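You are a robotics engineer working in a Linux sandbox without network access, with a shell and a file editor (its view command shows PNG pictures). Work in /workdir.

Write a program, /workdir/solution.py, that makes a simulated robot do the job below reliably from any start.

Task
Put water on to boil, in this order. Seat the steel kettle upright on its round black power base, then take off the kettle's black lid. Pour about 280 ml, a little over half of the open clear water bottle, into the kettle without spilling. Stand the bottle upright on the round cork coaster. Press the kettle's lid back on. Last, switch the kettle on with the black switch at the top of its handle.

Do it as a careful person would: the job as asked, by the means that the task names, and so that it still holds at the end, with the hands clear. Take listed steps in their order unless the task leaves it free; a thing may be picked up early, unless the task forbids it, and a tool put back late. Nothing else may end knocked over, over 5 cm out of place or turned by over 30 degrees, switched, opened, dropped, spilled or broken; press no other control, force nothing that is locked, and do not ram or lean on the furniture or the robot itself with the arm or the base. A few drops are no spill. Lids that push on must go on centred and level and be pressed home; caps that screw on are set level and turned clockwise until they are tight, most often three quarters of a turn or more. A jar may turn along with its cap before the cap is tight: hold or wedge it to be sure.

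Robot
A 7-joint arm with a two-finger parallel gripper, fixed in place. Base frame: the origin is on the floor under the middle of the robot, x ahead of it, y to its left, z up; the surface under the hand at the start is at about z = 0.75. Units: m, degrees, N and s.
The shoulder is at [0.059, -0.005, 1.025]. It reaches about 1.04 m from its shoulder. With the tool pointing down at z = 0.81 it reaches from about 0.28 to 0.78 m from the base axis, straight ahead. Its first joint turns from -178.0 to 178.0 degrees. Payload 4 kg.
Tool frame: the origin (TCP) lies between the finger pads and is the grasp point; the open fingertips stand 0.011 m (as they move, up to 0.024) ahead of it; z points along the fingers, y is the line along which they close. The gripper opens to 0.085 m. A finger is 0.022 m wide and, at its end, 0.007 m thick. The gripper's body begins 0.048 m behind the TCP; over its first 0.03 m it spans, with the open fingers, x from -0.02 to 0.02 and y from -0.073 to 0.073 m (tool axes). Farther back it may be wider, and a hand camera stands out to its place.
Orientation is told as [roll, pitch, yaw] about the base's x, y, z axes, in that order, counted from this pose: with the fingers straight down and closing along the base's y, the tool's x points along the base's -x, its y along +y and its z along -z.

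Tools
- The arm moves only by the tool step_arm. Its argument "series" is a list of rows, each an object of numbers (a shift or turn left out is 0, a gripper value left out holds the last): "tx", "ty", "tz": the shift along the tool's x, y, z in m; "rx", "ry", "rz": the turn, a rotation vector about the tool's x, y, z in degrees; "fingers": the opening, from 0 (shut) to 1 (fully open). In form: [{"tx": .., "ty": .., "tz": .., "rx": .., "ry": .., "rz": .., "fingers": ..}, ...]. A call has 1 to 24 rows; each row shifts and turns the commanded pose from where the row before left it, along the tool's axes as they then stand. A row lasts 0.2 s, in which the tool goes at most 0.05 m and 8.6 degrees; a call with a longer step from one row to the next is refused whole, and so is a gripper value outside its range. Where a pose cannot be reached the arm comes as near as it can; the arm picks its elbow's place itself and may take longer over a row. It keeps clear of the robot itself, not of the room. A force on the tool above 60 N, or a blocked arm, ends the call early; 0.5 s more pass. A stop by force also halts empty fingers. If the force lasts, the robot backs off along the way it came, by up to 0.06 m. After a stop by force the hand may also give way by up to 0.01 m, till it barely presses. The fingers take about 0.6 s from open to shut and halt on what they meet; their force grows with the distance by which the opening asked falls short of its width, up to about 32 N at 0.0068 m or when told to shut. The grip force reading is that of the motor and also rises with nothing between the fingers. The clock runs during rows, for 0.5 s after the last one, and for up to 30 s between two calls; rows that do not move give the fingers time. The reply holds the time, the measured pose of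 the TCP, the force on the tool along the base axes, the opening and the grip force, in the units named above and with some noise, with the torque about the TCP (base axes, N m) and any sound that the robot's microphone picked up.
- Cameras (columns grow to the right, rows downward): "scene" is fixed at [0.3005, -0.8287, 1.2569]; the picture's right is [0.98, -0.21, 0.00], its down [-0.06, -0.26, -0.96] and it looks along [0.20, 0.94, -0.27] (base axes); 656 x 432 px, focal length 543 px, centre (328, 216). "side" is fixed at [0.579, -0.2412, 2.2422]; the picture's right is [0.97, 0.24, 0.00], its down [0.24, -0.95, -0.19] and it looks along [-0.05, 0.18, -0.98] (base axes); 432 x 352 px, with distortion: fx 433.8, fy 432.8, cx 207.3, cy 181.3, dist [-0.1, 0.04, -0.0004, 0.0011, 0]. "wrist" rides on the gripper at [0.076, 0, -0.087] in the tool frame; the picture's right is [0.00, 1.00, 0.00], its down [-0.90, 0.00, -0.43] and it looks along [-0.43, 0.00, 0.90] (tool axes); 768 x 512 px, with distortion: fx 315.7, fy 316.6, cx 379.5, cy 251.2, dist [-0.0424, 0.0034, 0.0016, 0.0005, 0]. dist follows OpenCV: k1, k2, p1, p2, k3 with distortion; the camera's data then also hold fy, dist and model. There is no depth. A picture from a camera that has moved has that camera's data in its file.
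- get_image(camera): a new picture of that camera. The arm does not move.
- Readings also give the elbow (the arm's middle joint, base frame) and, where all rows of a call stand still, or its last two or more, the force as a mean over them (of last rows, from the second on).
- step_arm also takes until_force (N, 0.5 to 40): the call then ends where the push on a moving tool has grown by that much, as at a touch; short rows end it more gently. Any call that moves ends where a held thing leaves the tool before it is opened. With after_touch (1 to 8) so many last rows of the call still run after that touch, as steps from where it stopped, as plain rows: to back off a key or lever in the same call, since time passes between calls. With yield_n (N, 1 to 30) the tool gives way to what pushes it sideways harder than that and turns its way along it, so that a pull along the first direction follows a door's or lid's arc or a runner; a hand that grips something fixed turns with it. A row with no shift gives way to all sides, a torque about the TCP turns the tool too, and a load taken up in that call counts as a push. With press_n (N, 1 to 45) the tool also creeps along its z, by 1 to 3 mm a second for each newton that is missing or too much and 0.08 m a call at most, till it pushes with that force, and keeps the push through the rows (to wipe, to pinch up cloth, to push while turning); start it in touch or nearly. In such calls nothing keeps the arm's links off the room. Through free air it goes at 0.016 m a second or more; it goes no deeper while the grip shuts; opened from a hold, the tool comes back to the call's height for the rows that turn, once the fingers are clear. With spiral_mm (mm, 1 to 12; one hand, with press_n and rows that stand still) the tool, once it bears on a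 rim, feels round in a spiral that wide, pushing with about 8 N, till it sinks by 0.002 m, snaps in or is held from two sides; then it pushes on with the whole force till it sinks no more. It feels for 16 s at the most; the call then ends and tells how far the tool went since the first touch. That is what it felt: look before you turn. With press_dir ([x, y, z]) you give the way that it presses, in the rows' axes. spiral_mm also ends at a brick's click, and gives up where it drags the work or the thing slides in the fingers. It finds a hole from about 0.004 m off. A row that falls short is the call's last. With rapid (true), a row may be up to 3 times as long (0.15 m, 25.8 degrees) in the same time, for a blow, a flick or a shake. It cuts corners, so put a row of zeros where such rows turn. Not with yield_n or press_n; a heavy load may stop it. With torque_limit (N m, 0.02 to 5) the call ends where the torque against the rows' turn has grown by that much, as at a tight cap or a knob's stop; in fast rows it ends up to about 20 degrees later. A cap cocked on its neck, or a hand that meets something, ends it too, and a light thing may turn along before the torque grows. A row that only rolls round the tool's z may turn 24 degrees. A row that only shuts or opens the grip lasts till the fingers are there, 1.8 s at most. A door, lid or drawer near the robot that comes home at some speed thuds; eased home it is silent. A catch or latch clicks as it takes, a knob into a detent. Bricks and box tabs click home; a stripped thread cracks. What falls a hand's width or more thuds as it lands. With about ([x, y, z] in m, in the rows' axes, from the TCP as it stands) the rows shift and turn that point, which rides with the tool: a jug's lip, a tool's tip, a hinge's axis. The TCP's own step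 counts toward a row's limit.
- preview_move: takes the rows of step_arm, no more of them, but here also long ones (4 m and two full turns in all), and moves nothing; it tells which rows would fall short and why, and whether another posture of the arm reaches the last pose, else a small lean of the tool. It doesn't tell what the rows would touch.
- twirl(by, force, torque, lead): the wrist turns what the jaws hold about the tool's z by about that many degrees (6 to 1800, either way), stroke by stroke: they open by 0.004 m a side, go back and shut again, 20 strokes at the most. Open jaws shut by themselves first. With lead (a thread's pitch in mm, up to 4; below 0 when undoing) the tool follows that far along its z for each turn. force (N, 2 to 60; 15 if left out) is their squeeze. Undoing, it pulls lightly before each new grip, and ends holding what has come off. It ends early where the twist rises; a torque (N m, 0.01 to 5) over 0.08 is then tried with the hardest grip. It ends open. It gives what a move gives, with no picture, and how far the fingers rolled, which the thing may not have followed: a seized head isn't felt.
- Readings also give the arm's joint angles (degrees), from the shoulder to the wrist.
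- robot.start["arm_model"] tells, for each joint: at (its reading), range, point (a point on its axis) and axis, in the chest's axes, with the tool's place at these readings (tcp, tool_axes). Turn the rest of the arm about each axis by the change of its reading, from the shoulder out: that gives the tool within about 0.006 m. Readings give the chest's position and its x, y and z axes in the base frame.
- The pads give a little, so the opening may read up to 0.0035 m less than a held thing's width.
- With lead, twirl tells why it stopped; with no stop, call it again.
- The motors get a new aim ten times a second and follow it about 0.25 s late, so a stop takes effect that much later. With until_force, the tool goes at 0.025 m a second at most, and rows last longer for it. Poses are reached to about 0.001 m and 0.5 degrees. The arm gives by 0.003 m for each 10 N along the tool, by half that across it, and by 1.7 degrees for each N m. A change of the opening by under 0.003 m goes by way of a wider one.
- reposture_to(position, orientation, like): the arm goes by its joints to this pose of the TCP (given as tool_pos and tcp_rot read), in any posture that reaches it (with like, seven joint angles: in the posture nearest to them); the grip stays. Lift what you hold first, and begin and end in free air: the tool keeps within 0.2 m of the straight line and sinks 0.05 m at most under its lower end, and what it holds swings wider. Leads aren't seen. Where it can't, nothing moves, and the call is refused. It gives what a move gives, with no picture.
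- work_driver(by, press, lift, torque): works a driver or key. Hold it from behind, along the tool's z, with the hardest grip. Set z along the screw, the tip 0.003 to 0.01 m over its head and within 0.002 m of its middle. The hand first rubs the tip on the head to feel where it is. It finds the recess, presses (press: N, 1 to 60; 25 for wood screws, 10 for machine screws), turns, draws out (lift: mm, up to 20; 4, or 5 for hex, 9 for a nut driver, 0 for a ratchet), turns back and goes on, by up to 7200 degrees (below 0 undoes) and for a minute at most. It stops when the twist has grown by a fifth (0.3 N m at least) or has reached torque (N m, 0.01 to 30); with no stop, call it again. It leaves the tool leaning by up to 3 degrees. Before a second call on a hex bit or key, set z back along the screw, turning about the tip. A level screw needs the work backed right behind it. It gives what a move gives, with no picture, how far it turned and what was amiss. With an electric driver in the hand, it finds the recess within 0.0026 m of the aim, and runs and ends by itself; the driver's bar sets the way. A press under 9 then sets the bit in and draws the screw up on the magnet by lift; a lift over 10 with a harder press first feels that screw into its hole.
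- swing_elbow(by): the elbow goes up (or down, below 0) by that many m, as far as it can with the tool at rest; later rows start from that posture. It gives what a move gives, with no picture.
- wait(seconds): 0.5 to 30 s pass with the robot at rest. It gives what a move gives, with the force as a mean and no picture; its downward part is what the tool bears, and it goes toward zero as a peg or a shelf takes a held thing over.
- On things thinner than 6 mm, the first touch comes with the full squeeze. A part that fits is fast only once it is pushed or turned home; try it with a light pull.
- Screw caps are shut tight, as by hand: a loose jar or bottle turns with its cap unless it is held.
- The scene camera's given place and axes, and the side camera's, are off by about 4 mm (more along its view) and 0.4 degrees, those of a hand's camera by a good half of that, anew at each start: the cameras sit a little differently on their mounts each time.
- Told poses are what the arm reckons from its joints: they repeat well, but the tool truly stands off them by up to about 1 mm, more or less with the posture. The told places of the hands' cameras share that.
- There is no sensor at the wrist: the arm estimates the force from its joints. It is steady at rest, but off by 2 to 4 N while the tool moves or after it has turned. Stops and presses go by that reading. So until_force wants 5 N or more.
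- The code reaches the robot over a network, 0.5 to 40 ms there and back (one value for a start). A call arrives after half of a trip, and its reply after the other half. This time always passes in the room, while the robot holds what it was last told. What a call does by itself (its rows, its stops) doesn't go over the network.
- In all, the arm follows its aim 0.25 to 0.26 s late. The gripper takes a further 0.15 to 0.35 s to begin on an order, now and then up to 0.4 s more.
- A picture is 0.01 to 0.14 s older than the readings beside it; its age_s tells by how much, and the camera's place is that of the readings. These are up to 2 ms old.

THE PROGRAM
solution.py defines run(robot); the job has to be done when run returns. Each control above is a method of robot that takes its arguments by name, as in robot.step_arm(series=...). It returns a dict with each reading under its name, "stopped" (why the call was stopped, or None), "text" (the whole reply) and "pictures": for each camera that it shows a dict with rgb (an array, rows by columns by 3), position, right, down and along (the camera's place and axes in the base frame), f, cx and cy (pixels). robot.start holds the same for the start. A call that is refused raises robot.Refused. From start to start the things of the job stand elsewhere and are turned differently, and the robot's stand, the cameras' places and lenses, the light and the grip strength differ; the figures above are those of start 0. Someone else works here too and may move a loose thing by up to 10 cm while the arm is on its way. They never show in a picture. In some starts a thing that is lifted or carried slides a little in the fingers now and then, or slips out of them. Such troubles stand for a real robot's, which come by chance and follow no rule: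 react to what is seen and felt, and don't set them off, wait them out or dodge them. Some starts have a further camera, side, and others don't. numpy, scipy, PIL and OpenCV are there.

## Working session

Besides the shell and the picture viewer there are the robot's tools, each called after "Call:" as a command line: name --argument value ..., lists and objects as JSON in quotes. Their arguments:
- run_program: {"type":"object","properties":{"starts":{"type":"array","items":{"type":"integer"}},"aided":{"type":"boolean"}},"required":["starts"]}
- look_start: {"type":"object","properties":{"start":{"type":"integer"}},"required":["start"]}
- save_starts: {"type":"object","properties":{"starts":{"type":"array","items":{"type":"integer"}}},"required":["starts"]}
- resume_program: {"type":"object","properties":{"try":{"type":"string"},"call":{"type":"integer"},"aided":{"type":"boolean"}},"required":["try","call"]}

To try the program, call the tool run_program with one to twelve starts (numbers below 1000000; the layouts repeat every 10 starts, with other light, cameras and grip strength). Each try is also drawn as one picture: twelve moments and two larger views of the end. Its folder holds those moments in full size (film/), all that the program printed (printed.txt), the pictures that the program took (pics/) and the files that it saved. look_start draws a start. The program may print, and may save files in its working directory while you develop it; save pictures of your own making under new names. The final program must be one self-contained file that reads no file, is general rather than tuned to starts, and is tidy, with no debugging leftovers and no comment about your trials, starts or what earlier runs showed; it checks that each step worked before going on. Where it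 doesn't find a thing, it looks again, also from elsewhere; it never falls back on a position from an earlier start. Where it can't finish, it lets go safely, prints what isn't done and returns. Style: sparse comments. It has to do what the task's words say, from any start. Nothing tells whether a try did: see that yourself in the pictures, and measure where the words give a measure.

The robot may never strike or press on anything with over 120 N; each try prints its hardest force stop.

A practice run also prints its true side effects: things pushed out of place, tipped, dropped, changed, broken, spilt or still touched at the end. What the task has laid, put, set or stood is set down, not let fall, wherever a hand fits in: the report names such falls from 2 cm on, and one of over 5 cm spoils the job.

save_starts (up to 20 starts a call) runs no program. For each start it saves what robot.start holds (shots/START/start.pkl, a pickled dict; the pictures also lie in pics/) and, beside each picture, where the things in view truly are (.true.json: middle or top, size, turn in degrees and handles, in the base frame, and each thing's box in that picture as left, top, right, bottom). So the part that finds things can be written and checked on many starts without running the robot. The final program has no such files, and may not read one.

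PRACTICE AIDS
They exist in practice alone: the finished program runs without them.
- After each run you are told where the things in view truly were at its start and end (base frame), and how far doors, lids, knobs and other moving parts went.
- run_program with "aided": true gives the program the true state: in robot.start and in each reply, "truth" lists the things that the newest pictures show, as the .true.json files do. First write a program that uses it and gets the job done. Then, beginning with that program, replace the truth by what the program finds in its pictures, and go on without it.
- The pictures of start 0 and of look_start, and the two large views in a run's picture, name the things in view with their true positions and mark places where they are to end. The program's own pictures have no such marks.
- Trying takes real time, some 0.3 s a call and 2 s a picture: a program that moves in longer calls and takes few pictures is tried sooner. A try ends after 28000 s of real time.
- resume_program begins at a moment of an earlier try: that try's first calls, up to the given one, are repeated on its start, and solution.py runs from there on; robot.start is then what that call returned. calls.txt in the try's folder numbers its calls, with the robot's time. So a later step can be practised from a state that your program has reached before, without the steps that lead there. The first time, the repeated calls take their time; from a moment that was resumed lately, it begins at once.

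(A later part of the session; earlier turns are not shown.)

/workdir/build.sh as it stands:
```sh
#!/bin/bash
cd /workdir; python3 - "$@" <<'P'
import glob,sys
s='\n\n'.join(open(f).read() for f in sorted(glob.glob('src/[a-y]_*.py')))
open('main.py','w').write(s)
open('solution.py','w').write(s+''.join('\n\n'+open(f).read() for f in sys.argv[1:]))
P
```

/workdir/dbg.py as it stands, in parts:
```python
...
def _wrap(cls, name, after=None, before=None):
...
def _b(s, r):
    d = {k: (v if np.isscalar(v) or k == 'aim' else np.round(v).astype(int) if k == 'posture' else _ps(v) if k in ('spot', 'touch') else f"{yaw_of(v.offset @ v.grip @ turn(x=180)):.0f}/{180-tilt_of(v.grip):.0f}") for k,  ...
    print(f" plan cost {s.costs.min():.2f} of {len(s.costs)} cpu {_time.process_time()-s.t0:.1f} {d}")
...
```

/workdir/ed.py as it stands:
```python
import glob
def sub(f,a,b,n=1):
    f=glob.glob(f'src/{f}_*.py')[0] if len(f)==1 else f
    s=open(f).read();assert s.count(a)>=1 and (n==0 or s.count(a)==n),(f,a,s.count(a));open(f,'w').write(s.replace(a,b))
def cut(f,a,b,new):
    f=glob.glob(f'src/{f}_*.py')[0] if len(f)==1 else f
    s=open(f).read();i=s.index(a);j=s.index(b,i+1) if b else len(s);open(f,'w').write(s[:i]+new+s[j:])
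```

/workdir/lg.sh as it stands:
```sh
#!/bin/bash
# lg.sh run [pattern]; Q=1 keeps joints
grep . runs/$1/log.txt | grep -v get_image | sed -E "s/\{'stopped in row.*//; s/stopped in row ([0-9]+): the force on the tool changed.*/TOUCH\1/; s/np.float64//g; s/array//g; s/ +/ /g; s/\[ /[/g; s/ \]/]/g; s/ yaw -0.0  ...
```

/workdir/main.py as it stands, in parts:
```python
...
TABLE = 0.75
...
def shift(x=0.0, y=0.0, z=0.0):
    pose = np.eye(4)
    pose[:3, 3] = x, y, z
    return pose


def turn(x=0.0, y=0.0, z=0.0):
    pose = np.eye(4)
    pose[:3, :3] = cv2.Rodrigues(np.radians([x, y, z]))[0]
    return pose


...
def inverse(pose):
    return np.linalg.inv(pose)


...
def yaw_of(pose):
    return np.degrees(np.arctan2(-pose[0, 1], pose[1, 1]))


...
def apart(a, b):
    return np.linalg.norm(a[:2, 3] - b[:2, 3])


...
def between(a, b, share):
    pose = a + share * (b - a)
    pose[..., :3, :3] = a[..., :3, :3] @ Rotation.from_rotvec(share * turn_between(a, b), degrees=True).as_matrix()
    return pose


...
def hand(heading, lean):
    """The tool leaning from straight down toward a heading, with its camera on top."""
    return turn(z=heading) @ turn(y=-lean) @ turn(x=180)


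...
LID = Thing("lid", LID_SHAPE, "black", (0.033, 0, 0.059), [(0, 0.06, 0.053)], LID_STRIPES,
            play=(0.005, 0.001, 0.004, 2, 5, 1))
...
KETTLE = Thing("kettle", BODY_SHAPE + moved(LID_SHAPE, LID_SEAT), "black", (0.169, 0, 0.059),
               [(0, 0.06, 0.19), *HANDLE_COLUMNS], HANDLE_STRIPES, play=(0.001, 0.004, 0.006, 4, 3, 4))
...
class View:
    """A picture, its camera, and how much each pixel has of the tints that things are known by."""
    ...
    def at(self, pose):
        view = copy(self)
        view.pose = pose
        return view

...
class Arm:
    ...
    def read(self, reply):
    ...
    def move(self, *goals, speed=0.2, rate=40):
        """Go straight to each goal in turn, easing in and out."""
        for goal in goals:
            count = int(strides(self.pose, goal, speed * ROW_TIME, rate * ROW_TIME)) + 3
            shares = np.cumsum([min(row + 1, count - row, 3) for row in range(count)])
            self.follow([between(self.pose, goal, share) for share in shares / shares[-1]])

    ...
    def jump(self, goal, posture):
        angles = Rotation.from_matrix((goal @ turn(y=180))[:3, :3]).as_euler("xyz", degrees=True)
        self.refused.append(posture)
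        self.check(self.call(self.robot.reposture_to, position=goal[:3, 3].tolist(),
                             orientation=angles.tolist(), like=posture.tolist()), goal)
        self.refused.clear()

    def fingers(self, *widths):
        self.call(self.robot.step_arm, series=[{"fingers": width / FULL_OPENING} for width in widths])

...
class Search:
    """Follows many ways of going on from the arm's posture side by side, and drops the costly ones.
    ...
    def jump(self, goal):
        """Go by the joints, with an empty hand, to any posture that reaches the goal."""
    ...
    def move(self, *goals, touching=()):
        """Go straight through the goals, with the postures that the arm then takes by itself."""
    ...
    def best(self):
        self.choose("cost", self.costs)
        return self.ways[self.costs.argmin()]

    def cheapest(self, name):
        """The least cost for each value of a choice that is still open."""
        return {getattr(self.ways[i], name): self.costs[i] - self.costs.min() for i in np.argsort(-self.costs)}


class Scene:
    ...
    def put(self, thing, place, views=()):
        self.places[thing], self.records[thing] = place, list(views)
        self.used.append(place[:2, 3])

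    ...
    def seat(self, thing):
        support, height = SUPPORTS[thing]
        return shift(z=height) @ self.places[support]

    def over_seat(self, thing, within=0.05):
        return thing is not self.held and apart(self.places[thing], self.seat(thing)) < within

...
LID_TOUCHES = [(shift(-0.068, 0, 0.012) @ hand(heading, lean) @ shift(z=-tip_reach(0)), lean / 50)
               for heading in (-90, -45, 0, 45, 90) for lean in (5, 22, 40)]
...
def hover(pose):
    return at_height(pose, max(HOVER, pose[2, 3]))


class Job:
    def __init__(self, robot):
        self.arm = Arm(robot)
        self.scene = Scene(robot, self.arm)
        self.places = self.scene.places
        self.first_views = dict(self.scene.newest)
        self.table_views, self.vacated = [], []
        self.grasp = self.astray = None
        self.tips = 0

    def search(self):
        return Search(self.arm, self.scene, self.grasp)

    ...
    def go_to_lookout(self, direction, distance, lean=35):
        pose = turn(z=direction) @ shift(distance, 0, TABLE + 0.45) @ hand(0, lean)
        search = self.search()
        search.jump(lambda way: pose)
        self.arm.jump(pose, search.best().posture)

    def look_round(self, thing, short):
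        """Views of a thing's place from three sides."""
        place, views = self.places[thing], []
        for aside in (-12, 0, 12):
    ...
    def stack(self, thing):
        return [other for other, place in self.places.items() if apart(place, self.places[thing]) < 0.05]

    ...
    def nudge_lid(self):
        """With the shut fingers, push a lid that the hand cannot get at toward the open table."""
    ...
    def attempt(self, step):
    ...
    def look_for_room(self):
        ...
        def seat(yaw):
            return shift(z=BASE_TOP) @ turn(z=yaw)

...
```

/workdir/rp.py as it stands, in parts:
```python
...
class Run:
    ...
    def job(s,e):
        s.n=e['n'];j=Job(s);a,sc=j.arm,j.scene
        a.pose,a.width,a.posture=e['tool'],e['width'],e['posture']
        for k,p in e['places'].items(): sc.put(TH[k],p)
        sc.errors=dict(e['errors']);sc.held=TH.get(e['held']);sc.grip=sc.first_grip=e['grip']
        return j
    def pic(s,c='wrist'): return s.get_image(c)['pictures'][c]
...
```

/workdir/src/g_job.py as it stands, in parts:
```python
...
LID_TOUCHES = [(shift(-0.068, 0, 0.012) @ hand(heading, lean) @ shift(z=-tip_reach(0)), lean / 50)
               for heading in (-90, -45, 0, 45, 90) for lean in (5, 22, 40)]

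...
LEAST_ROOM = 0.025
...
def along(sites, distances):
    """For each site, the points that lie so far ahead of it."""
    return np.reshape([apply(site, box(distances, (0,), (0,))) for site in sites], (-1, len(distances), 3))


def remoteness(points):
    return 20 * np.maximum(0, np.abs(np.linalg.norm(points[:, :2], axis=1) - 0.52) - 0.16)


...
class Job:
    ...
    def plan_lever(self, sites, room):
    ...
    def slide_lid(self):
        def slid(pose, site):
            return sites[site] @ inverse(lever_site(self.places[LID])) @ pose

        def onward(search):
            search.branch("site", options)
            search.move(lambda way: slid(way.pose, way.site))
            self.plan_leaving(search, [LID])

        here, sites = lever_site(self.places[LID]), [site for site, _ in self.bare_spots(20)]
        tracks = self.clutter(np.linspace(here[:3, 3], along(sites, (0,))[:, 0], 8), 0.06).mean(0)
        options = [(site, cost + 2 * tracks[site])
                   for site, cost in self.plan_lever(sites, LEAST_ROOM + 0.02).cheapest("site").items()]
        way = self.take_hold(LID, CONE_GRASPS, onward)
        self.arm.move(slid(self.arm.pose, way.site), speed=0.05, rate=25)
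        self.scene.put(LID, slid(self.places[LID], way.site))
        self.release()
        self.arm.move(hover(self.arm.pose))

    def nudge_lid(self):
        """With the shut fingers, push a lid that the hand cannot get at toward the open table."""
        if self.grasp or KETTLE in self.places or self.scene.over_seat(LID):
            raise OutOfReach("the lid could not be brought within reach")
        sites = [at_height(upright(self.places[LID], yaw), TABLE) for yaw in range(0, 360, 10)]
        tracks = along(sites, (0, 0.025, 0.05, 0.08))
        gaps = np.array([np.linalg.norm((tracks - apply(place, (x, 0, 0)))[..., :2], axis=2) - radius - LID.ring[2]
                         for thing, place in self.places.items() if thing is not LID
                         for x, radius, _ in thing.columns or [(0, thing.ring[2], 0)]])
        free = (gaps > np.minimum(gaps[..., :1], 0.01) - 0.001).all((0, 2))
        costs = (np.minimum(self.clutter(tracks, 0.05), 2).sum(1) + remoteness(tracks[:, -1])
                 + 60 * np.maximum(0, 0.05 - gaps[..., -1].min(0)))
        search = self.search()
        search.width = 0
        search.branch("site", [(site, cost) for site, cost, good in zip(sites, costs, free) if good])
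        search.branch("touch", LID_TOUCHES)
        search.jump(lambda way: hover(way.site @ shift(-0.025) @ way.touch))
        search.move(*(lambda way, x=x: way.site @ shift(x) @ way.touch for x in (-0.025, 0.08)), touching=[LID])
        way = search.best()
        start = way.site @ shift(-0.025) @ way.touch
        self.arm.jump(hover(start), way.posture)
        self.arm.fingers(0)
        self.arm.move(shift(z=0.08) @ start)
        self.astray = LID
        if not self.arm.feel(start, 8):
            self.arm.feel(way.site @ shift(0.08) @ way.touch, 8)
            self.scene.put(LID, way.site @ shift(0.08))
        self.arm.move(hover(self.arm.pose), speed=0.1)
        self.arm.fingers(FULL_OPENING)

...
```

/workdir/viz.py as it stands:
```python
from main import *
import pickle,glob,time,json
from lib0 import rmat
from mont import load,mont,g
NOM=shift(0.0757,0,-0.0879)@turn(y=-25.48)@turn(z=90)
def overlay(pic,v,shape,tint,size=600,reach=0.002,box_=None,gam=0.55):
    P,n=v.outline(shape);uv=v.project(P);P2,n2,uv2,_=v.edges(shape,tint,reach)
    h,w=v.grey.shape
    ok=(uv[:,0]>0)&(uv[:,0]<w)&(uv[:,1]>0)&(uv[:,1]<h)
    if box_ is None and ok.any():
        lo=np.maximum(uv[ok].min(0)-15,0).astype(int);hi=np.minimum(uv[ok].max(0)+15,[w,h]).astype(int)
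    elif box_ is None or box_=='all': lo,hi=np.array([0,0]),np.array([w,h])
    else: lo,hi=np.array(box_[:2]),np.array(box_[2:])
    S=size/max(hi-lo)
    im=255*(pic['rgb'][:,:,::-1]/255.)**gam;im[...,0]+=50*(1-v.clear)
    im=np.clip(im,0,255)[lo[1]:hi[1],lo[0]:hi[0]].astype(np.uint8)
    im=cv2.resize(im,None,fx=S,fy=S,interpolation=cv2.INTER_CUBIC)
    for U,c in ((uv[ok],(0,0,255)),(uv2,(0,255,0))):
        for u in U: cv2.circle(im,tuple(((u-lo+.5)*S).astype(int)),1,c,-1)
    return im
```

```bash
cd /workdir && python3 - <<'P'
from ed import *
sub('g','''        search.jump(lambda way: pose)
        self.arm.jump(pose, search.best().posture)
''','''        try:
            search.jump(lambda way: pose)
            self.arm.jump(pose, search.best().posture)
        except OutOfReach:
            self.arm.move(between(self.arm.pose, self.home, 0.3))
''')
sub('g','''        self.first_views = dict(self.scene.newest)
''','''        self.home, self.first_views = self.arm.pose, dict(self.scene.newest)
''')
P
cat mkexp.py e8.py; for s in 150 151 153 156; do ./lg.sh 048_start$s | grep -B2 '^DROP' | grep '#' | tail -1 | cut -c1-100; done
```

```text
# mkexp.py run call expfile : solution.py that rebuilds the job at that call and runs exp(job, robot)
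import sys,os,pickle,base64,zlib
os.system('./build.sh dbg.py')
from rp import *
r=Run(sys.argv[1]);n=int(sys.argv[2]);later=[e for e in r.log if e['n']>=n];e=[e for e in r.log if e['n']<=n][-1]
if os.environ.get('NEXT'): e=later[0]
st={k:r.start[k] for k in ('arm_model','chest position','chest axes')}
def plain(x): return {k:plain(v) for k,v in x.items()} if isinstance(x,dict) else x.tolist() if isinstance(x,np.ndarray) else x
D=plain(dict(st=st,cams=list(r.start['pictures']),places=e['places'],errors=e['errors'],held=e['held'],grip=e['grip'],T=e['T']))
open('solution.py','a').write(f'''
_D={D!r}
def _run(robot):
    _T.update(_D['T']); s = robot.wait(seconds=0.5)
    robot.start = {{**s, **_D['st'], 'pictures': {{c: robot.get_image(camera=c)['pictures'][c] for c in _D['cams']}}}}
    job = Job(robot); sc = job.scene; TH = {{t.name: t for t in (KETTLE, OPEN_KETTLE, LID, BASE, COASTER, BOTTLE)}}
    for k, p in _D['places'].items(): sc.put(TH[k], np.array(p))
    sc.errors = {{k: np.array(v) for k, v in _D['errors'].items()}}
    if _D['held']:
        sc.held, sc.grip = TH[_D['held']], np.array(_D['grip']); sc.first_grip = sc.grip
        job.grasp = min((g for g, _ in LOOP_GRASPS + BOTTLE_GRASPS + lid_grasps(np.eye(4)) if g.thing is sc.held), key=lambda g: strides(g.grip, sc.grip, .01, 5))
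    exp(job, robot)
'''+open(sys.argv[3]).read())
def exp(job, robot):
    arm, sc = job.arm, job.scene
    job.grasp = sc.held = None; _S.what = 'kettle lid'
    arm.fingers(.05); arm.move(hover(arm.pose))
    sc.put(LID, shift(*arm.pose[:2, 3], TABLE))
    job.look_for_room()
    job.astray = LID
    job.find_astray(LID)
 #298 t508.6 wait0 p[.5185 .1899 1.0199] F[2.3 -2. -.3] w0.0517/0 T[.578 .116 .776]/126/0 
 #108 t172.4 wait0 p[.6165 .1752 1.0188] F[.9 3.1 -1.4] w0.0508/0 T[.705 .186 .776]/178/0 
 #181 t267.5 wait0 p[.6053 .2166 1.0204] F[2.2 .7 -1.2] w0.0509/0 T[.805 .169 .773]/79/173 
 #240 t391.2 wait0 p[.4621 .2734 1.0213] F[-.9 .6 -1.6] w0.0508/0 T[.517 .257 .795]/-29/50 
```

```bash
cd /workdir && cat > e9.py <<'P'
def exp(job, robot):
    arm, sc = job.arm, job.scene
    job.grasp = sc.held = None; _S.what = 'kettle lid'
    job.home = shift(.37, 0, 1.16) @ hand(0, 0)
    arm.fingers(.05); arm.move(hover(arm.pose))
    sc.put(LID, shift(*arm.pose[:2, 3], TABLE)); sc.lid_home = sc.seat(LID)
    job.look_for_room()
    job.astray = LID
    print('closed', job.attempt(job.close_kettle))
_N = 300
P
python3 mkexp.py 048_start151 108 e9.py
```

```text
(no output)
```

Call:
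resume_program --try "048_start151" --call 108 --aided true

```text
start 151: the program ran to its end; ended at 197 s after 22 calls; force stops 0; side effects: kettle/cap was dropped, not set down; picture: runs/050_start151/film.png
truly, at the start (base frame, m): steel kettle middle [0.557, 0.095, 0.839], turned 148.0 degrees; kettle base top [0.833, 0.102, 0.763], turned 167.0 degrees; water bottle middle [0.689, -0.306, 0.854], turned -54.0 degrees; coaster top [0.296, 0.047, 0.756], turned -152.0 degrees; kettle switch middle [0.501, 0.13, 0.93], turned to 0.0 degrees (shut 0.0, open 14.0); kettle lid middle [0.578, 0.081, 0.912], turned 148.0 degrees; coaster middle [0.296, 0.047, 0.753], turned -152.0 degrees
truly, at the end (base frame, m): steel kettle middle [0.81, 0.11, 0.852], turned 165.0 degrees; water bottle middle [0.689, -0.306, 0.854], turned -54.0 degrees; coaster top [0.296, 0.047, 0.756], turned -152.0 degrees; kettle switch middle [0.746, 0.127, 0.943], turned to -0.0 degrees (shut 0.0, open 14.0)
truly, parts that move: kettle switch turns from 0 (shut) to 14 (open) degrees: 0 at the start, 0 to 0 on the way, -0 at the end
Traceback (most recent call last):
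<run_path>.OutOfReach: no safe way within reach was found

During handling of the above exception, another exception occurred:

Traceback (most recent call last):
AttributeError: 'numpy.ndarray' object has no attribute 'offset'

END t 196.7 calls 22 switch -0.0
```

```bash
cd /workdir && python3 mkexp.py 048_start153 181 e9.py
```

```text
(no output)
```

Call:
resume_program --try "048_start153" --call 181 --aided true

```text
start 153: the program ran to its end; ended at 292 s after 24 calls; force stops 0; side effects: kettle/cap was dropped, not set down; picture: runs/051_start153/film.png
truly, at the start (base frame, m): steel kettle middle [0.56, 0.127, 0.839], turned 90.0 degrees; kettle base top [0.714, 0.091, 0.763], turned 166.0 degrees; water bottle middle [0.645, -0.14, 0.854], turned -72.0 degrees; coaster top [0.442, -0.242, 0.756], turned -70.0 degrees; kettle switch middle [0.56, 0.193, 0.93], turned to 0.0 degrees (shut 0.0, open 14.0); kettle lid middle [0.56, 0.102, 0.912], turned 90.0 degrees
truly, at the end (base frame, m): steel kettle middle [0.689, 0.096, 0.852], turned 165.0 degrees; kettle base top [0.714, 0.091, 0.763], turned 166.0 degrees; water bottle middle [0.645, -0.14, 0.854], turned -72.0 degrees; coaster top [0.442, -0.242, 0.756], turned -70.0 degrees; kettle switch middle [0.625, 0.113, 0.943], turned to -0.0 degrees (shut 0.0, open 14.0)
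truly, parts that move: kettle switch turns from 0 (shut) to 14 (open) degrees: 0 at the start, 0 to 0 on the way, -0 at the end; cutlery drawer slides from 0 (shut) to 310 (open) mm: 0 at the start, 0 to 0 on the way, 0 at the end
Traceback (most recent call last):
<run_path>.OutOfReach: no safe way within reach was found

During handling of the above exception, another exception occurred:

Traceback (most recent call last):
AttributeError: 'numpy.ndarray' object has no attribute 'offset'

END t 292.1 calls 24 switch -0.0
```

```bash
cd /workdir && python3 mkexp.py 048_start156 240 e9.py
```

```text
(no output)
```

Call:
resume_program --try "048_start156" --call 240 --aided true

```text
start 156: the program ran to its end; ended at 408 s after 14 calls; force stops 0; side effects: kettle/cap was dropped, not set down; picture: runs/052_start156/film.png
truly, at the start (base frame, m): steel kettle middle [0.51, 0.177, 0.839], turned 90.0 degrees; kettle base top [0.654, 0.196, 0.763], turned 150.0 degrees; water bottle middle [0.569, -0.049, 0.854], turned 132.0 degrees; coaster top [0.375, 0.012, 0.756], turned -156.0 degrees; kettle switch middle [0.51, 0.243, 0.93], turned to 0.0 degrees (shut 0.0, open 14.0)
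truly, at the end (base frame, m): steel kettle middle [0.627, 0.201, 0.852], turned 165.0 degrees; kettle base top [0.654, 0.196, 0.763], turned 150.0 degrees; water bottle middle [0.569, -0.049, 0.854], turned 132.0 degrees; coaster top [0.375, 0.012, 0.756], turned -156.0 degrees; kettle switch middle [0.564, 0.218, 0.943], turned to -0.0 degrees (shut 0.0, open 14.0)
truly, parts that move: kettle switch turns from 0 (shut) to 14 (open) degrees: 0 at the start, 0 to 0 on the way, -0 at the end; right wardrobe door turns from 0 (shut) to 86 (open) degrees: 0 at the start, 0 to 0 on the way, 0 at the end
Traceback (most recent call last):
AttributeError: 'numpy.ndarray' object has no attribute 'offset'

END t 408.3 calls 14 switch -0.0
```

```bash
cd /workdir && sed -i "s/_ps(v) if k in ('spot', 'touch')/_ps(v) if k in ('spot', 'touch', 'site')/" dbg.py && python3 mkexp.py 048_start151 108 e9.py
```

```text
(no output)
```

Call:
resume_program --try "048_start151" --call 108 --aided true

```text
start 151: the program ran to its end; ended at 279 s after 75 calls; force stops 0; side effects: kettle/cap was dropped, not set down; picture: runs/053_start151/film.png
truly, at the start (base frame, m): steel kettle middle [0.557, 0.095, 0.839], turned 148.0 degrees; kettle base top [0.833, 0.102, 0.763], turned 167.0 degrees; water bottle middle [0.689, -0.306, 0.854], turned -54.0 degrees; coaster top [0.296, 0.047, 0.756], turned -152.0 degrees; kettle switch middle [0.501, 0.13, 0.93], turned to 0.0 degrees (shut 0.0, open 14.0); kettle lid middle [0.578, 0.081, 0.912], turned 148.0 degrees; coaster middle [0.296, 0.047, 0.753], turned -152.0 degrees
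truly, at the end (base frame, m): steel kettle middle [0.81, 0.11, 0.852], turned 165.0 degrees; water bottle middle [0.689, -0.306, 0.854], turned -54.0 degrees; coaster top [0.296, 0.047, 0.756], turned -152.0 degrees; kettle switch middle [0.746, 0.127, 0.943], turned to -0.0 degrees (shut 0.0, open 14.0); kettle lid middle [0.834, 0.104, 0.925], turned 165.0 degrees; kettle base middle [0.833, 0.102, 0.761], turned -116.0 degrees; white curtain middle [0.999, 0.086, 1.351], its own corners [[0.984, 0.437, 0.752], [1.069, -0.299, 0.751], [1.021, -0.213, 1.964], [0.979, 0.399, 1.965]], 5% lying open; kettle cord middle [0.918, -0.035, 0.76]; socket lead middle [1.025, -0.177, 0.865]; white tray middle [0.726, 0.429, 0.758], turned -88.0 degrees
truly, parts that move: kettle switch turns from 0 (shut) to 14 (open) degrees: 0 at the start, 0 to 0 on the way, -0 at the end
Setback: no safe way within reach was found.
closed True
END t 278.6 calls 75 switch -0.0
```

```bash
cd /workdir && python3 mkexp.py 048_start153 181 e9.py
```

```text
(no output)
```

Call:
resume_program --try "048_start153" --call 181 --aided true

```text
start 153: the program ran to its end; ended at 545 s after 154 calls; force stops 0; side effects: kettle/cap was dropped, not set down; picture: runs/054_start153/film.png
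truly, at the start (base frame, m): steel kettle middle [0.56, 0.127, 0.839], turned 90.0 degrees; kettle base top [0.714, 0.091, 0.763], turned 166.0 degrees; water bottle middle [0.645, -0.14, 0.854], turned -72.0 degrees; coaster top [0.442, -0.242, 0.756], turned -70.0 degrees; kettle switch middle [0.56, 0.193, 0.93], turned to 0.0 degrees (shut 0.0, open 14.0); kettle lid middle [0.56, 0.102, 0.912], turned 90.0 degrees
truly, at the end (base frame, m): steel kettle middle [0.689, 0.096, 0.852], turned 165.0 degrees; kettle base top [0.714, 0.091, 0.763], turned 166.0 degrees; water bottle middle [0.645, -0.14, 0.854], turned -72.0 degrees; coaster top [0.442, -0.242, 0.756], turned -70.0 degrees; kettle switch middle [0.625, 0.113, 0.943], turned to -0.0 degrees (shut 0.0, open 14.0); white curtain middle [1.003, 0.038, 1.351], its own corners [[0.971, 0.399, 0.752], [1.069, -0.349, 0.751], [1.021, -0.263, 1.964], [0.979, 0.349, 1.965]], 6% lying open
truly, parts that move: kettle switch turns from 0 (shut) to 14 (open) degrees: 0 at the start, 0 to 0 on the way, -0 at the end; cutlery drawer slides from 0 (shut) to 310 (open) mm: 0 at the start, 0 to 0 on the way, 0 at the end
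way within reach was found.
Setback: no safe way within reach was found.
Setback: no safe way within reach was found.
Setback: no safe way within reach was found.
Setback: no safe way within reach was found.
Setback: no safe way within reach was found.
closed False
END t 545.2 calls 154 switch -0.0
```

```bash
cd /workdir && python3 mkexp.py 048_start156 240 e9.py
```

```text
(no output)
```

Call:
resume_program --try "048_start156" --call 240 --aided true

```text
start 156: the program ran to its end; ended at 774 s after 199 calls; force stops 0; side effects: kettle cord was pushed out of place; kettle/cap was dropped, not set down; picture: runs/055_start156/film.png
truly, at the start (base frame, m): steel kettle middle [0.51, 0.177, 0.839], turned 90.0 degrees; kettle base top [0.654, 0.196, 0.763], turned 150.0 degrees; water bottle middle [0.569, -0.049, 0.854], turned 132.0 degrees; coaster top [0.375, 0.012, 0.756], turned -156.0 degrees; kettle switch middle [0.51, 0.243, 0.93], turned to 0.0 degrees (shut 0.0, open 14.0)
truly, at the end (base frame, m): steel kettle middle [0.643, -0.033, 0.852], turned 170.0 degrees; kettle base top [0.677, -0.038, 0.763], turned -167.0 degrees; water bottle middle [0.567, -0.063, 0.855], turned 119.0 degrees; coaster top [0.375, 0.012, 0.756], turned -156.0 degrees; kettle switch middle [0.578, -0.021, 0.943], turned to -0.0 degrees (shut 0.0, open 14.0); kettle cord middle [0.829, -0.148, 0.786]; kettle lid middle [0.776, -0.079, 0.774], turned -117.0 degrees; kettle base middle [0.677, -0.038, 0.761], turned -90.0 degrees; bottle cap middle [0.59, -0.21, 0.757], turned -90.0 degrees; mug middle [0.515, -0.35, 0.797], turned -125.0 degrees; white curtain middle [0.953, 0.087, 1.351], its own corners [[0.99, 0.44, 0.752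], [1.019, -0.299, 0.751], [0.971, -0.213, 1.964], [0.929, 0.399, 1.965]], 6% lying open; striped curtain middle [0.929, -0.437, 1.351], its own corners [[0.849, -0.074, 0.751], [0.936, -0.808, 0.75], [0.983, -0.74, 2.01], [0.884, -0.13, 2.003]], 7% lying open
truly, parts that move: kettle switch turns from 0 (shut) to 14 (open) degrees: 0 at the start, 0 to 0 on the way, -0 at the end; right wardrobe door turns from 0 (shut) to 86 (open) degrees: 0 at the start, 0 to 0 on the way, 0 at the end
etback: the arm stopped: stopped in row 9: the held thing left the tool; the commanded pose is now the measured one.
   !! water bottle moved [ 0.565 -0.059  0.854] -> [ 0.567 -0.064  0.855] tilt 2 yaw 119.0
Setback: no safe way within reach was found.
closed False
END t 773.9 calls 199 switch -0.0
```

```bash
cd /workdir && W=160 ./lg.sh 055_start156 'overturned|plan.*site|==|!!|Setb' | sed -E 's/\[3v[^]]*\]//' | head -50; echo; W=160 ./lg.sh 054_start153 'overturned|plan.*site|== n|!!|Setb' | sed -E 's/\[3v[^]]*\]//' | head -24
```

```text
== find_astray t=402.1
 overturned  [.6419 .308 .75] yaw 144.1 tilt 8.4 ERR [-. -1.2 .1] dy
== lever_lid t=407.8
== slide_lid t=407.8
== nudge_lid t=407.8
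 plan cost 12.94 of 56 cpu .7 {site: [.6483 .3047 .75] yaw 10.0, touch: [-.0789 .0109 .0303] yaw 135.0 tilt 140.0, }
 !! kettle lid moved [.643 .309 .773] -> [.725 .311 .773] tilt 172 yaw 128.0
 overturned  [.7213 .3082 .75] yaw 133.9 tilt 14.5 ERR [.4 -1.4 -.3]
== lever_lid t=442.7
== slide_lid t=442.7
== nudge_lid t=442.7
 plan cost 10.97 of 56 cpu .7 {site: [.7335 .3074 .75], touch: [-.0789 .0109 .0303] yaw 135.0 tilt 140.0, }
 !! kettle lid moved [.725 .311 .773] -> [.806 .305 .774] tilt 167 yaw 121.0
 !! kettle lid moved [.806 .305 .774] -> [.808 .301 .773] tilt 172 yaw 122.0
Setback: the arm fell short.
== recover t=469.4
== find_astray t=471.1
 overturned  [.8092 .2995 .75] yaw 117.6 tilt 6.8 ERR [2.2 -1.1 .1] dyaw 1
== lever_lid t=478.3
== slide_lid t=478.3
== nudge_lid t=478.3
 plan cost 10.24 of 43 cpu .5 {site: [.8137 .2958 .75] yaw -30.0, touch: [-.0743 -.0063 .0341] yaw -135.0 tilt 158.0, }
 !! kettle lid moved [.808 .301 .773] -> [.889 .274 .774] tilt 171 yaw 138.0
Setback: the arm fell short.
== recover t=501.9
== find_astray t=502.9
 overturned  [.8903 .2718 .75] yaw -167.5 tilt 7.3 ERR [1.1 
== lever_lid t=509.2
== slide_lid t=509.2
== nudge_lid t=509.2
 plan cost 10.63 of 55 cpu .7 {site: [.8907 .2656 .75] yaw 80.0, touch: [-.0789 .0109 .0303] yaw 135.0 tilt 140.0, }
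 !! kettle lid moved [.887 .272 .773] -> [.899 .341 .773] tilt 172 yaw 136.0
 overturned  [.903 .3415 .75] yaw 121.9 tilt 6.9 ERR [1.6 -.
== lever_lid t=542.6
== slide_lid t=542.6
 plan cost 16.80 of 5 cpu .2 {grasp: -90/135, , site: 201}
 !! kettle cord moved [.773 -.004 .776] -> [.753 -.033 .774] tilt None yaw None
Setback: the arm stopped: stopped in row 21: the held thing left the tool; the commanded pose is now the measured one.
== recover t=569.9
 !! kettle cord moved [.753 -.033 .774] -> [.767 -.011 .776] tilt None yaw None
 !! kettle lid moved [.76 -.037 .773] -> [.781 -.015 .774] tilt 166 yaw 139.0
== find_astray t=577.6
 overturned False [3v .25/44 3v .17/29 3v .21/39 3v .16/28 3v .30/53 3v .32/61 3v .21/40 3v .19/37 3v .38/72 3v .29/55 3v .00/0 3v .00/0 3v .00/0 3v .00/0 3v .0
Setback: the lid was not seen clearly.
== recover t=612.0
== find_astray t=614.4
 overturned [3v .38/74 3v .12/16 3v .14/19 3v .16/21 3v .10/15 3v .19/19 3v .17/15 3v .23/20 3v .24/15 3v .19/11 3v .26/11 3v .25/21 3v .23/14 3v .38/73 3v .09/
== lever_lid t=619.2
== slide_lid t=619.2
 plan cost 7.54 of 16 cpu .5 {grasp: -180/155, , site: 82}

 overturned False  [.6058 .2164 .799] yaw -180.0 tilt 18
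Setback: the lid was not where it had been seen.
 overturned  [.8679 .2017 .75] yaw 71.7 tilt 7.4 ERR [.5 -1.
== nudge_lid t=374.4
 plan cost 14.19 of 47 cpu .4 {site: [.8676 .1954 .75] yaw -60.0, touch: [-.0789 -.0109 .0303] yaw -135.0 tilt 140.0, }
 !! kettle lid moved [.868 .202 .773] -> [.918 .15 .774] tilt 166 yaw 87.0
 !! kettle lid moved [.918 .15 .774] -> [.918 .146 .773] tilt 172 yaw 89.0
 overturned  [.9187 .1463 .75] yaw 90.3 tilt 7.1 ERR [.9 -.1 .1] dyaw -
== nudge_lid t=404.5
 plan cost 14.51 of 18 cpu .4 {site: [.9193 .1403 .75] yaw -60.0, touch: [-.0789 -.0109 .0303] yaw -135.0 tilt 140.0, }
 !! kettle lid moved [.918 .146 .773] -> [.971 .094 .774] tilt 166 yaw 108.0
 !! kettle lid moved [.971 .094 .774] -> [.964 .089 .773] tilt 172 yaw 109.0
 overturned  [.9608 .0874 .75] yaw 107.1 tilt 9.7 ERR [-.3 -.8 
== nudge_lid t=437.5
 plan cost 13.63 of 10 cpu .4 {site: [.9684 .0842 .75] yaw 60.0, touch: [-.0789 .0109 .0303] yaw 135.0 tilt 140.0, }
 !! kettle lid moved [.964 .089 .773] -> [1. .151 .774] tilt 169 yaw 105.0
Setback: the arm fell short.
 overturned  [1.0018 .1518 .75] yaw -166.8 tilt 8.2 ERR [-1.4 -4. -.3] 
== nudge_lid t=468.9
Setback: no safe way within reach was found.
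 overturned  [1.0021 .1517 .75] yaw 97.8 tilt 8.2 ERR [.3 -1.
== nudge_lid t=480.7
Setback: no safe way within reach was found.
 overturned  [1.0029 .1513 .75] yaw 98.9 tilt 6.9 ERR [.4 -.9 .1] dyaw 
```

View /workdir/runs/055_start156/film.png

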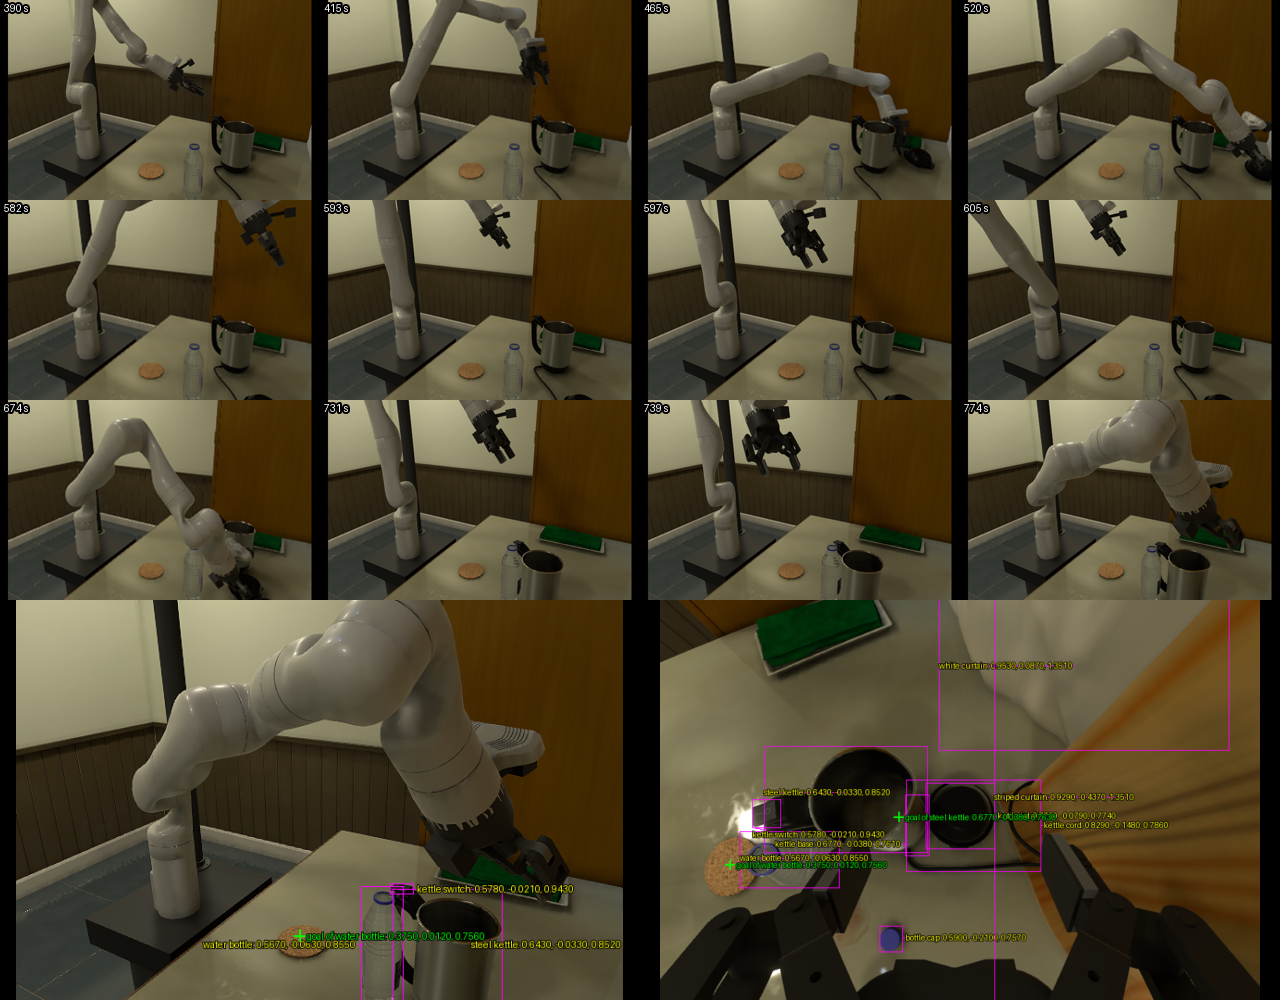

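```bash
cd /workdir && python3 - <<'P'
from ed import *
sub('g','for heading in (-90, -45, 0, 45, 90) for lean in (5, 22, 40)]','for heading in range(0, 360, 45) for lean in (5, 20, 35)]')
sub('g','''        tracks = self.clutter(np.linspace(here[:3, 3], along(sites, (0,))[:, 0], 8), 0.06).mean(0)
        options = [(site, cost + 2 * tracks[site])
                   for site, cost in self.plan_lever(sites, LEAST_ROOM + 0.02).cheapest("site").items()]
''','''        tracks = np.linspace(here[:3, 3], along(sites, (0,))[:, 0], 12, axis=1)
        clutter = (self.clutter(tracks, 0.04) * (np.linalg.norm(tracks - here[:3, 3], axis=2) > 0.12)).max(1)
        options = [(site, cost + 2 * clutter[site])
                   for site, cost in self.plan_lever(sites, LEAST_ROOM + 0.02).cheapest("site").items()
                   if clutter[site] < 1]
''')
sub('g','''        free = (gaps > np.minimum(gaps[..., :1], 0.01) - 0.001).all((0, 2))
        costs = (np.minimum(self.clutter(tracks, 0.05), 2).sum(1) + remoteness(tracks[:, -1])
                 + 60 * np.maximum(0, 0.05 - gaps[..., -1].min(0)))
''','''        before, after = remoteness(tracks[:, 0]), remoteness(tracks[:, -1])
        free = (gaps > np.minimum(gaps[..., :1], 0.01) - 0.001).all((0, 2)) & (after < np.maximum(before, 2))
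        costs = np.minimum(self.clutter(tracks, 0.05), 2).sum(1) + after - 60 * np.minimum(0.05, gaps[..., -1].min(0))
''')
sub('g','-0.025','-0.03',3)
P
grep -n "0\.03) @ way.touch\|(-0.03, 0.08)" src/g_job.py; python3 mkexp.py 048_start156 240 e9.py
```

```text
406:        search.jump(lambda way: hover(way.site @ shift(-0.03) @ way.touch))
407:        search.move(*(lambda way, x=x: way.site @ shift(x) @ way.touch for x in (-0.03, 0.08)), touching=[LID])
409:        start = way.site @ shift(-0.03) @ way.touch
```

Call:
resume_program --try "048_start156" --call 240 --aided true

```text
start 156: the program ran to its end; ended at 470 s after 60 calls; force stops 0; side effects: kettle/cap was dropped, not set down; picture: runs/056_start156/film.png
truly, at the start (base frame, m): steel kettle middle [0.51, 0.177, 0.839], turned 90.0 degrees; kettle base top [0.654, 0.196, 0.763], turned 150.0 degrees; water bottle middle [0.569, -0.049, 0.854], turned 132.0 degrees; coaster top [0.375, 0.012, 0.756], turned -156.0 degrees; kettle switch middle [0.51, 0.243, 0.93], turned to 0.0 degrees (shut 0.0, open 14.0)
truly, at the end (base frame, m): steel kettle middle [0.627, 0.201, 0.852], turned 165.0 degrees; kettle base top [0.654, 0.196, 0.763], turned 150.0 degrees; water bottle middle [0.569, -0.049, 0.854], turned 132.0 degrees; coaster top [0.375, 0.012, 0.756], turned -156.0 degrees; kettle switch middle [0.564, 0.218, 0.943], turned to -0.0 degrees (shut 0.0, open 14.0)
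truly, parts that move: kettle switch turns from 0 (shut) to 14 (open) degrees: 0 at the start, 0 to 0 on the way, -0 at the end
 way within reach was found.
Setback: no safe way within reach was found.
Setback: no safe way within reach was found.
Setback: no safe way within reach was found.
Setback: no safe way within reach was found.
Setback: no safe way within reach was found.
closed False
END t 470.4 calls 60 switch -0.0
```

```bash
cd /workdir && W=260 ./lg.sh 056_start156 'overturned|plan.*site|==|!!|Setb' | sed -E 's/\[3v[^]]*\]//' | cut -c1-130 | head -40
```

```text
== find_astray t=402.2
 overturned  [.642 .308 .75] yaw 142.6 tilt 8.1 ERR [. -1. .1] dyaw -168.4 tt 172
== lever_lid t=407.8
== slide_lid t=407.8
== nudge_lid t=407.8
Setback: no safe way within reach was found.
== recover t=407.8
== find_astray t=411.5
 overturned False  [.6482 .3049 .799] yaw 142.6 tilt 180.0 ERR [7.1 -5.5 3.] dyaw -168.4 tt 172
== close_kettle t=420.8
== nudge_lid t=425.9
Setback: no safe way within reach was found.
== recover t=425.9
== close_kettle t=427.8
== nudge_lid t=433.0
Setback: no safe way within reach was found.
== recover t=433.0
== close_kettle t=434.9
== nudge_lid t=440.0
Setback: no safe way within reach was found.
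== recover t=440.0
== close_kettle t=442.0
== nudge_lid t=447.2
Setback: no safe way within reach was found.
== recover t=447.2
== close_kettle t=449.1
== nudge_lid t=454.2
Setback: no safe way within reach was found.
== recover t=454.2
== close_kettle t=456.2
== nudge_lid t=461.4
Setback: no safe way within reach was found.
== recover t=461.4
== close_kettle t=463.4
== nudge_lid t=468.5
Setback: no safe way within reach was found.
== recover t=468.5
```

```bash
cd /workdir && cat t41.py; cat rp.py
```

```text
from rp import *
r=Run(sys.argv[1]);L=open(r.d+'/log.txt').read();i=L.index('== slide_lid');n=int(re.findall(r'#(\d+)',L[:i])[-1])
e=[e for e in r.log if e['n']<=n][-1];j=r.job(e);sc=j.scene;sc.held=None
fs=[f for k,f in sorted(r.files.items()) if k<=n and 'wrist' in f]
def V(f):
    v=View(load(f));return v.at(v.told@sc.errors['wrist']).without(moved(gripper_parts(.05),v.told@inverse(NOM)))
room=[f for f in fs[:-3] if load(f)['position'][2]>1.28][-1]
views=[V(f).without(moved(OPEN_KETTLE.shape,sc.places[OPEN_KETTLE])) for f in fs[-3:]];j.table_views=[V(room)]+views
cl=NearestNDInterpolator(*clutter_map(j.table_views,.06))
for x in np.arange(.9,.25,-.04): print(f'{x:.2f}',''.join('#' if c>8 else '+' if c>1 else str(int(c*10)) for c in cl([(x,y,.75) for y in np.arange(.6,-.4,-.028)])))
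mont([g(room),g(fs[-2])],'v/a.png',2,.7)
# offline replay of logged observations
from viz import *
import main,re,os,sys
np.set_printoptions(suppress=True,linewidth=180,precision=4)
TH={t.name:t for t in (KETTLE,OPEN_KETTLE,LID,BASE,COASTER,BOTTLE)}
class Run:
    Refused=ValueError
    def __init__(s,name):
        s.d='runs/'+name;s.name=name;s.log=[]
        with open(s.d+'/log.pkl','rb') as f:
            try:
                while 1: s.log.append(pickle.load(f))
            except EOFError: pass
        calls=[int(l.split()[0][1:]) for l in open(s.d+'/log.txt') if 'get_image' in l and l.strip().startswith('#')]
        fs=[f for f in sorted(glob.glob(s.d+'/pics/*.png')) if '/000_' not in f]
        s.files=dict(zip(calls,fs));n=int(name.split('start')[1])
        s.start=pickle.load(open(f'shots/{n if os.path.exists(f"shots/{n}") else n%10}/start.pkl','rb'))
        if os.path.exists(s.d+'/start.pkl'): s.start=pickle.load(open(s.d+'/start.pkl','rb'))
        s.start['pictures']={f[f.rindex('_')+1:-4]:load(f) for f in glob.glob(s.d+'/pics/000_*.png') or fs[:3]}
    def near(s,n):
        lo=n
        while lo in s.files: lo-=1
        hi=n+1
        while hi in s.files: hi+=1
        out={s.files[i][s.files[i].rindex('_')+1:-4]:s.files[i] for i in range(lo+1,hi)}
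        return out if n else {c:s.d+f'/pics/000_{c}.png' for c in s.start['pictures']}
    def get_image(s,camera):
        f=s.near(s.n).get(camera)
        p=load(f) if f else {**s.start['pictures'][camera],'position':np.array([0,0,-9.]),'along':np.array([0,0,-1.]),'right':np.array([1.,0,0]),'down':np.array([0,-1.,0])}
        return {'pictures':{camera:p}}
    def job(s,e):
        s.n=e['n'];j=Job(s);a,sc=j.arm,j.scene
        a.pose,a.width,a.posture=e['tool'],e['width'],e['posture']
        for k,p in e['places'].items(): sc.put(TH[k],p)
        sc.errors=dict(e['errors']);sc.held=TH.get(e['held']);sc.grip=sc.first_grip=e['grip']
        return j
    def pic(s,c='wrist'): return s.get_image(c)['pictures'][c]
def err(th,p,e):
    t=e['true'][th.name];c={BOTTLE:(0,0,.1045),LID:(.0024,0,.026)}.get(th,(0,0,0))
    return np.r_[(apply(p,c)-apply(t,c))*1000,wrap(yaw_of(p)-yaw_of(t)) if th.marks else 0].round(1)
```

```bash
cd /workdir && cat > t42.py <<'P'
from rp import *
import traceback
r=Run('056_start156');e=r.log[0];j=r.job(e);sc=j.scene;sc.held=None
sc.put(LID,shift(.642,.308,.75))
j.table_views=[View(r.pic())]
old=Search.keep
def keep(s,i):
    print(traceback.extract_stack()[-2].name,len(i),sorted({round(yaw_of(s.ways[k].site)) for k in i if hasattr(s.ways[k],'site')}));old(s,i)
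Search.keep=keep
j.nudge_lid()
P
python3 t42.py 2>&1 | tail -14
```

```text
    j.nudge_lid()
    ~~~~~~~~~~~^^
  File "/workdir/main.py", line 1375, in nudge_lid
    search.move(*(lambda way, x=x: way.site @ shift(x) @ way.touch for x in (-0.03, 0.08)), touching=[LID])
    ~~~~~~~~~~~^^^^^^^^^^^^^^^^^^^^^^^^^^^^^^^^^^^^^^^^^^^^^^^^^^^^^^^^^^^^^^^^^^^^^^^^^^^^^^^^^^^^^^^^^^^^
  File "/workdir/main.py", line 789, in move
    self.keep(alive)
    ~~~~~~~~~^^^^^^^
  File "/workdir/t42.py", line 8, in keep
    print(traceback.extract_stack()[-2].name,len(i),sorted({round(yaw_of(s.ways[k].site)) for k in i if hasattr(s.ways[k],'site')}));old(s,i)
                                                                                                                                     ~~~^^^^^
  File "/workdir/main.py", line 714, in keep
    raise OutOfReach("no safe way within reach was found")
main.OutOfReach: no safe way within reach was found
```

```bash
cd /workdir && python3 t42.py 2>/dev/null; cat >> t42.py <<'P'
P
python3 - <<'P'
from rp import *
r=Run('056_start156');e=r.log[0];j=r.job(e);sc=j.scene;sc.held=None
sc.put(LID,shift(.642,.308,.75))
for yaw in (150,170):
  site=shift(.642,.308,.75)@turn(z=yaw)
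  for (t,c),hl in zip(LID_TOUCHES,product(range(0,360,45),(5,20,35))):
    s=j.search();s.width=0;k=0
    try:
        s.jump(lambda w:hover(site@shift(-.03)@t));k=1
        s.move(lambda w:site@shift(-.03)@t,touching=[LID]);k=2
        s.move(lambda w:site@shift(.08)@t,touching=[LID]);k=3
    except OutOfReach: pass
    if k: print(yaw,hl,k,end=' | ')
P
```

```text
branch 13 []
branch 312 [60, 70, 80, 90, 100, 110, 120, 130, 140, 150, 160, 170, 180]
jump 1131 [60, 70, 80, 90, 100, 110, 120, 130, 140, 150, 160, 170, 180]
jump 1131 [60, 70, 80, 90, 100, 110, 120, 130, 140, 150, 160, 170, 180]
move 0 []
150 (180, 20) 1 | 150 (180, 35) 1 | 150 (225, 20) 1 | 150 (225, 35) 1 | 150 (270, 20) 1 | 150 (270, 35) 1 | 170 (180, 20) 1 | 170 (180, 35) 1 | 170 (225, 20) 1 | 170 (225, 35) 1 | 170 (270, 35) 1 | 
```

```bash
cd /workdir && python3 - <<'P'
import glob,re,collections
tot=0;c=collections.Counter()
for d in sorted(glob.glob('runs/0[0-2]*')):
    try: L=open(d+'/log.txt').read()
    except: continue
    if '== survey' not in L or '== pour' not in L: continue
    tot+=1;step=None;ev=[]
    for l in L.splitlines():
        m=re.match(r'== (survey|seat_kettle|open_kettle|pour|stand_bottle|close_kettle|switch_on)',l)
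        if m: step=m[1]
        if l.startswith('Setback'): ev.append(step+':'+re.sub(r'the arm stopped: stopped in row \d+:','',l[9:])[:28])
        if l.startswith('Not done'): ev.append('FAIL')
    if ev: print(d[5:],list(dict.fromkeys(ev))[:4], 'FAIL' in ev)
print(tot)
P
```

```text
014_start100 ['open_kettle:the kettle is not seated.', 'close_kettle:a move was refused: it found', 'FAIL'] True
014_start105 ['close_kettle: the held thing left the too', 'open_kettle:no safe way within reach was', 'open_kettle:the kettle was not where it ', 'FAIL'] True
014_start108 ['close_kettle:the lid did not snap home.'] False
021_start100 ['close_kettle:a move was refused: it found'] False
021_start112 ['seat_kettle:the base was not where it ha', 'seat_kettle:the kettle met something too', 'open_kettle:a move was refused: it found', 'close_kettle:a move was refused: it found'] False
021_start113 ['seat_kettle:the kettle met something too', 'open_kettle:a move was refused: it found'] False
021_start115 ['pour:no safe way within reach was', 'FAIL'] True
021_start116 ['open_kettle:a move was refused: it found'] False
021_start117 ['open_kettle: the held thing left the too', 'pour:no safe way within reach was'] False
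022_start115 ['stand_bottle:no safe way within reach was'] False
022_start121 ['close_kettle: the held thing left the too'] False
022_start124 ['survey:a move was refused: it found'] False
022_start127 ['open_kettle: the held thing left the too', 'close_kettle:no safe way within reach was', 'FAIL'] True
022_start128 ['pour:no safe way within reach was'] False
022_start129 ['open_kettle: the held thing left the too'] False
028_start120 ['switch_on:the kettle is not seated.', 'switch_on:the switch did not latch.'] False
028_start127 ['close_kettle:the lid did not snap home.'] False
028_start132 ['pour:no safe way within reach was'] False
028_start136 ['open_kettle:a move was refused: it found'] False
028_start139 ['pour:no safe way within reach was'] False
029_start139 ['open_kettle: the held thing left the too', 'open_kettle:the lid was not seen clearly', 'close_kettle:the lid was not where it had', 'FAIL'] True
029_start144 ['close_kettle:the lid has slid in the fing'] False
56
```

```bash
cd /workdir && cat > x3.py <<'P'
_rng = None; _did = set()
def _fool(job, thing, key):
    global _rng
    if thing is None or key in _did: return
    _did.add(key)
    sc = job.scene
    _rng = _rng or np.random.default_rng(int(sc.newest['wrist'][1].focal[0] * 1000))
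    p = sc.places[thing]; group = job.stack(thing)
    for _ in range(50):
        a = _rng.uniform(0, 6.28); d = _rng.uniform(.03, .1)
        T = shift(d * np.cos(a), d * np.sin(a)) @ p @ turn(z=_rng.uniform(-30, 30)) @ inverse(p)
        if all(o in group or o is sc.held or apart(q, T @ p) > .15 for o, q in sc.places.items()) and .3 < apart(T @ p, np.eye(4)) < .84: break
    for o in group:
        if o is sc.held: continue
        sc.put(o, T @ sc.places[o], [v.at(T @ v.pose) for v in sc.records[o]])
    print('FOOL', thing.name, round(d, 3))
_wrap(Job, 'reach_for', before=lambda s, th, *a: _fool(s, th, ('r', th.name, s.tips, s.scene.over_seat(KETTLE) if KETTLE in s.places else 0)))
_wrap(Job, 'carry', before=lambda s, th, *a: _fool(s, th, ('c', th and th.name)))
_N = 900
P
./build.sh dbg.py x3.py
```

```text
(no output)
```

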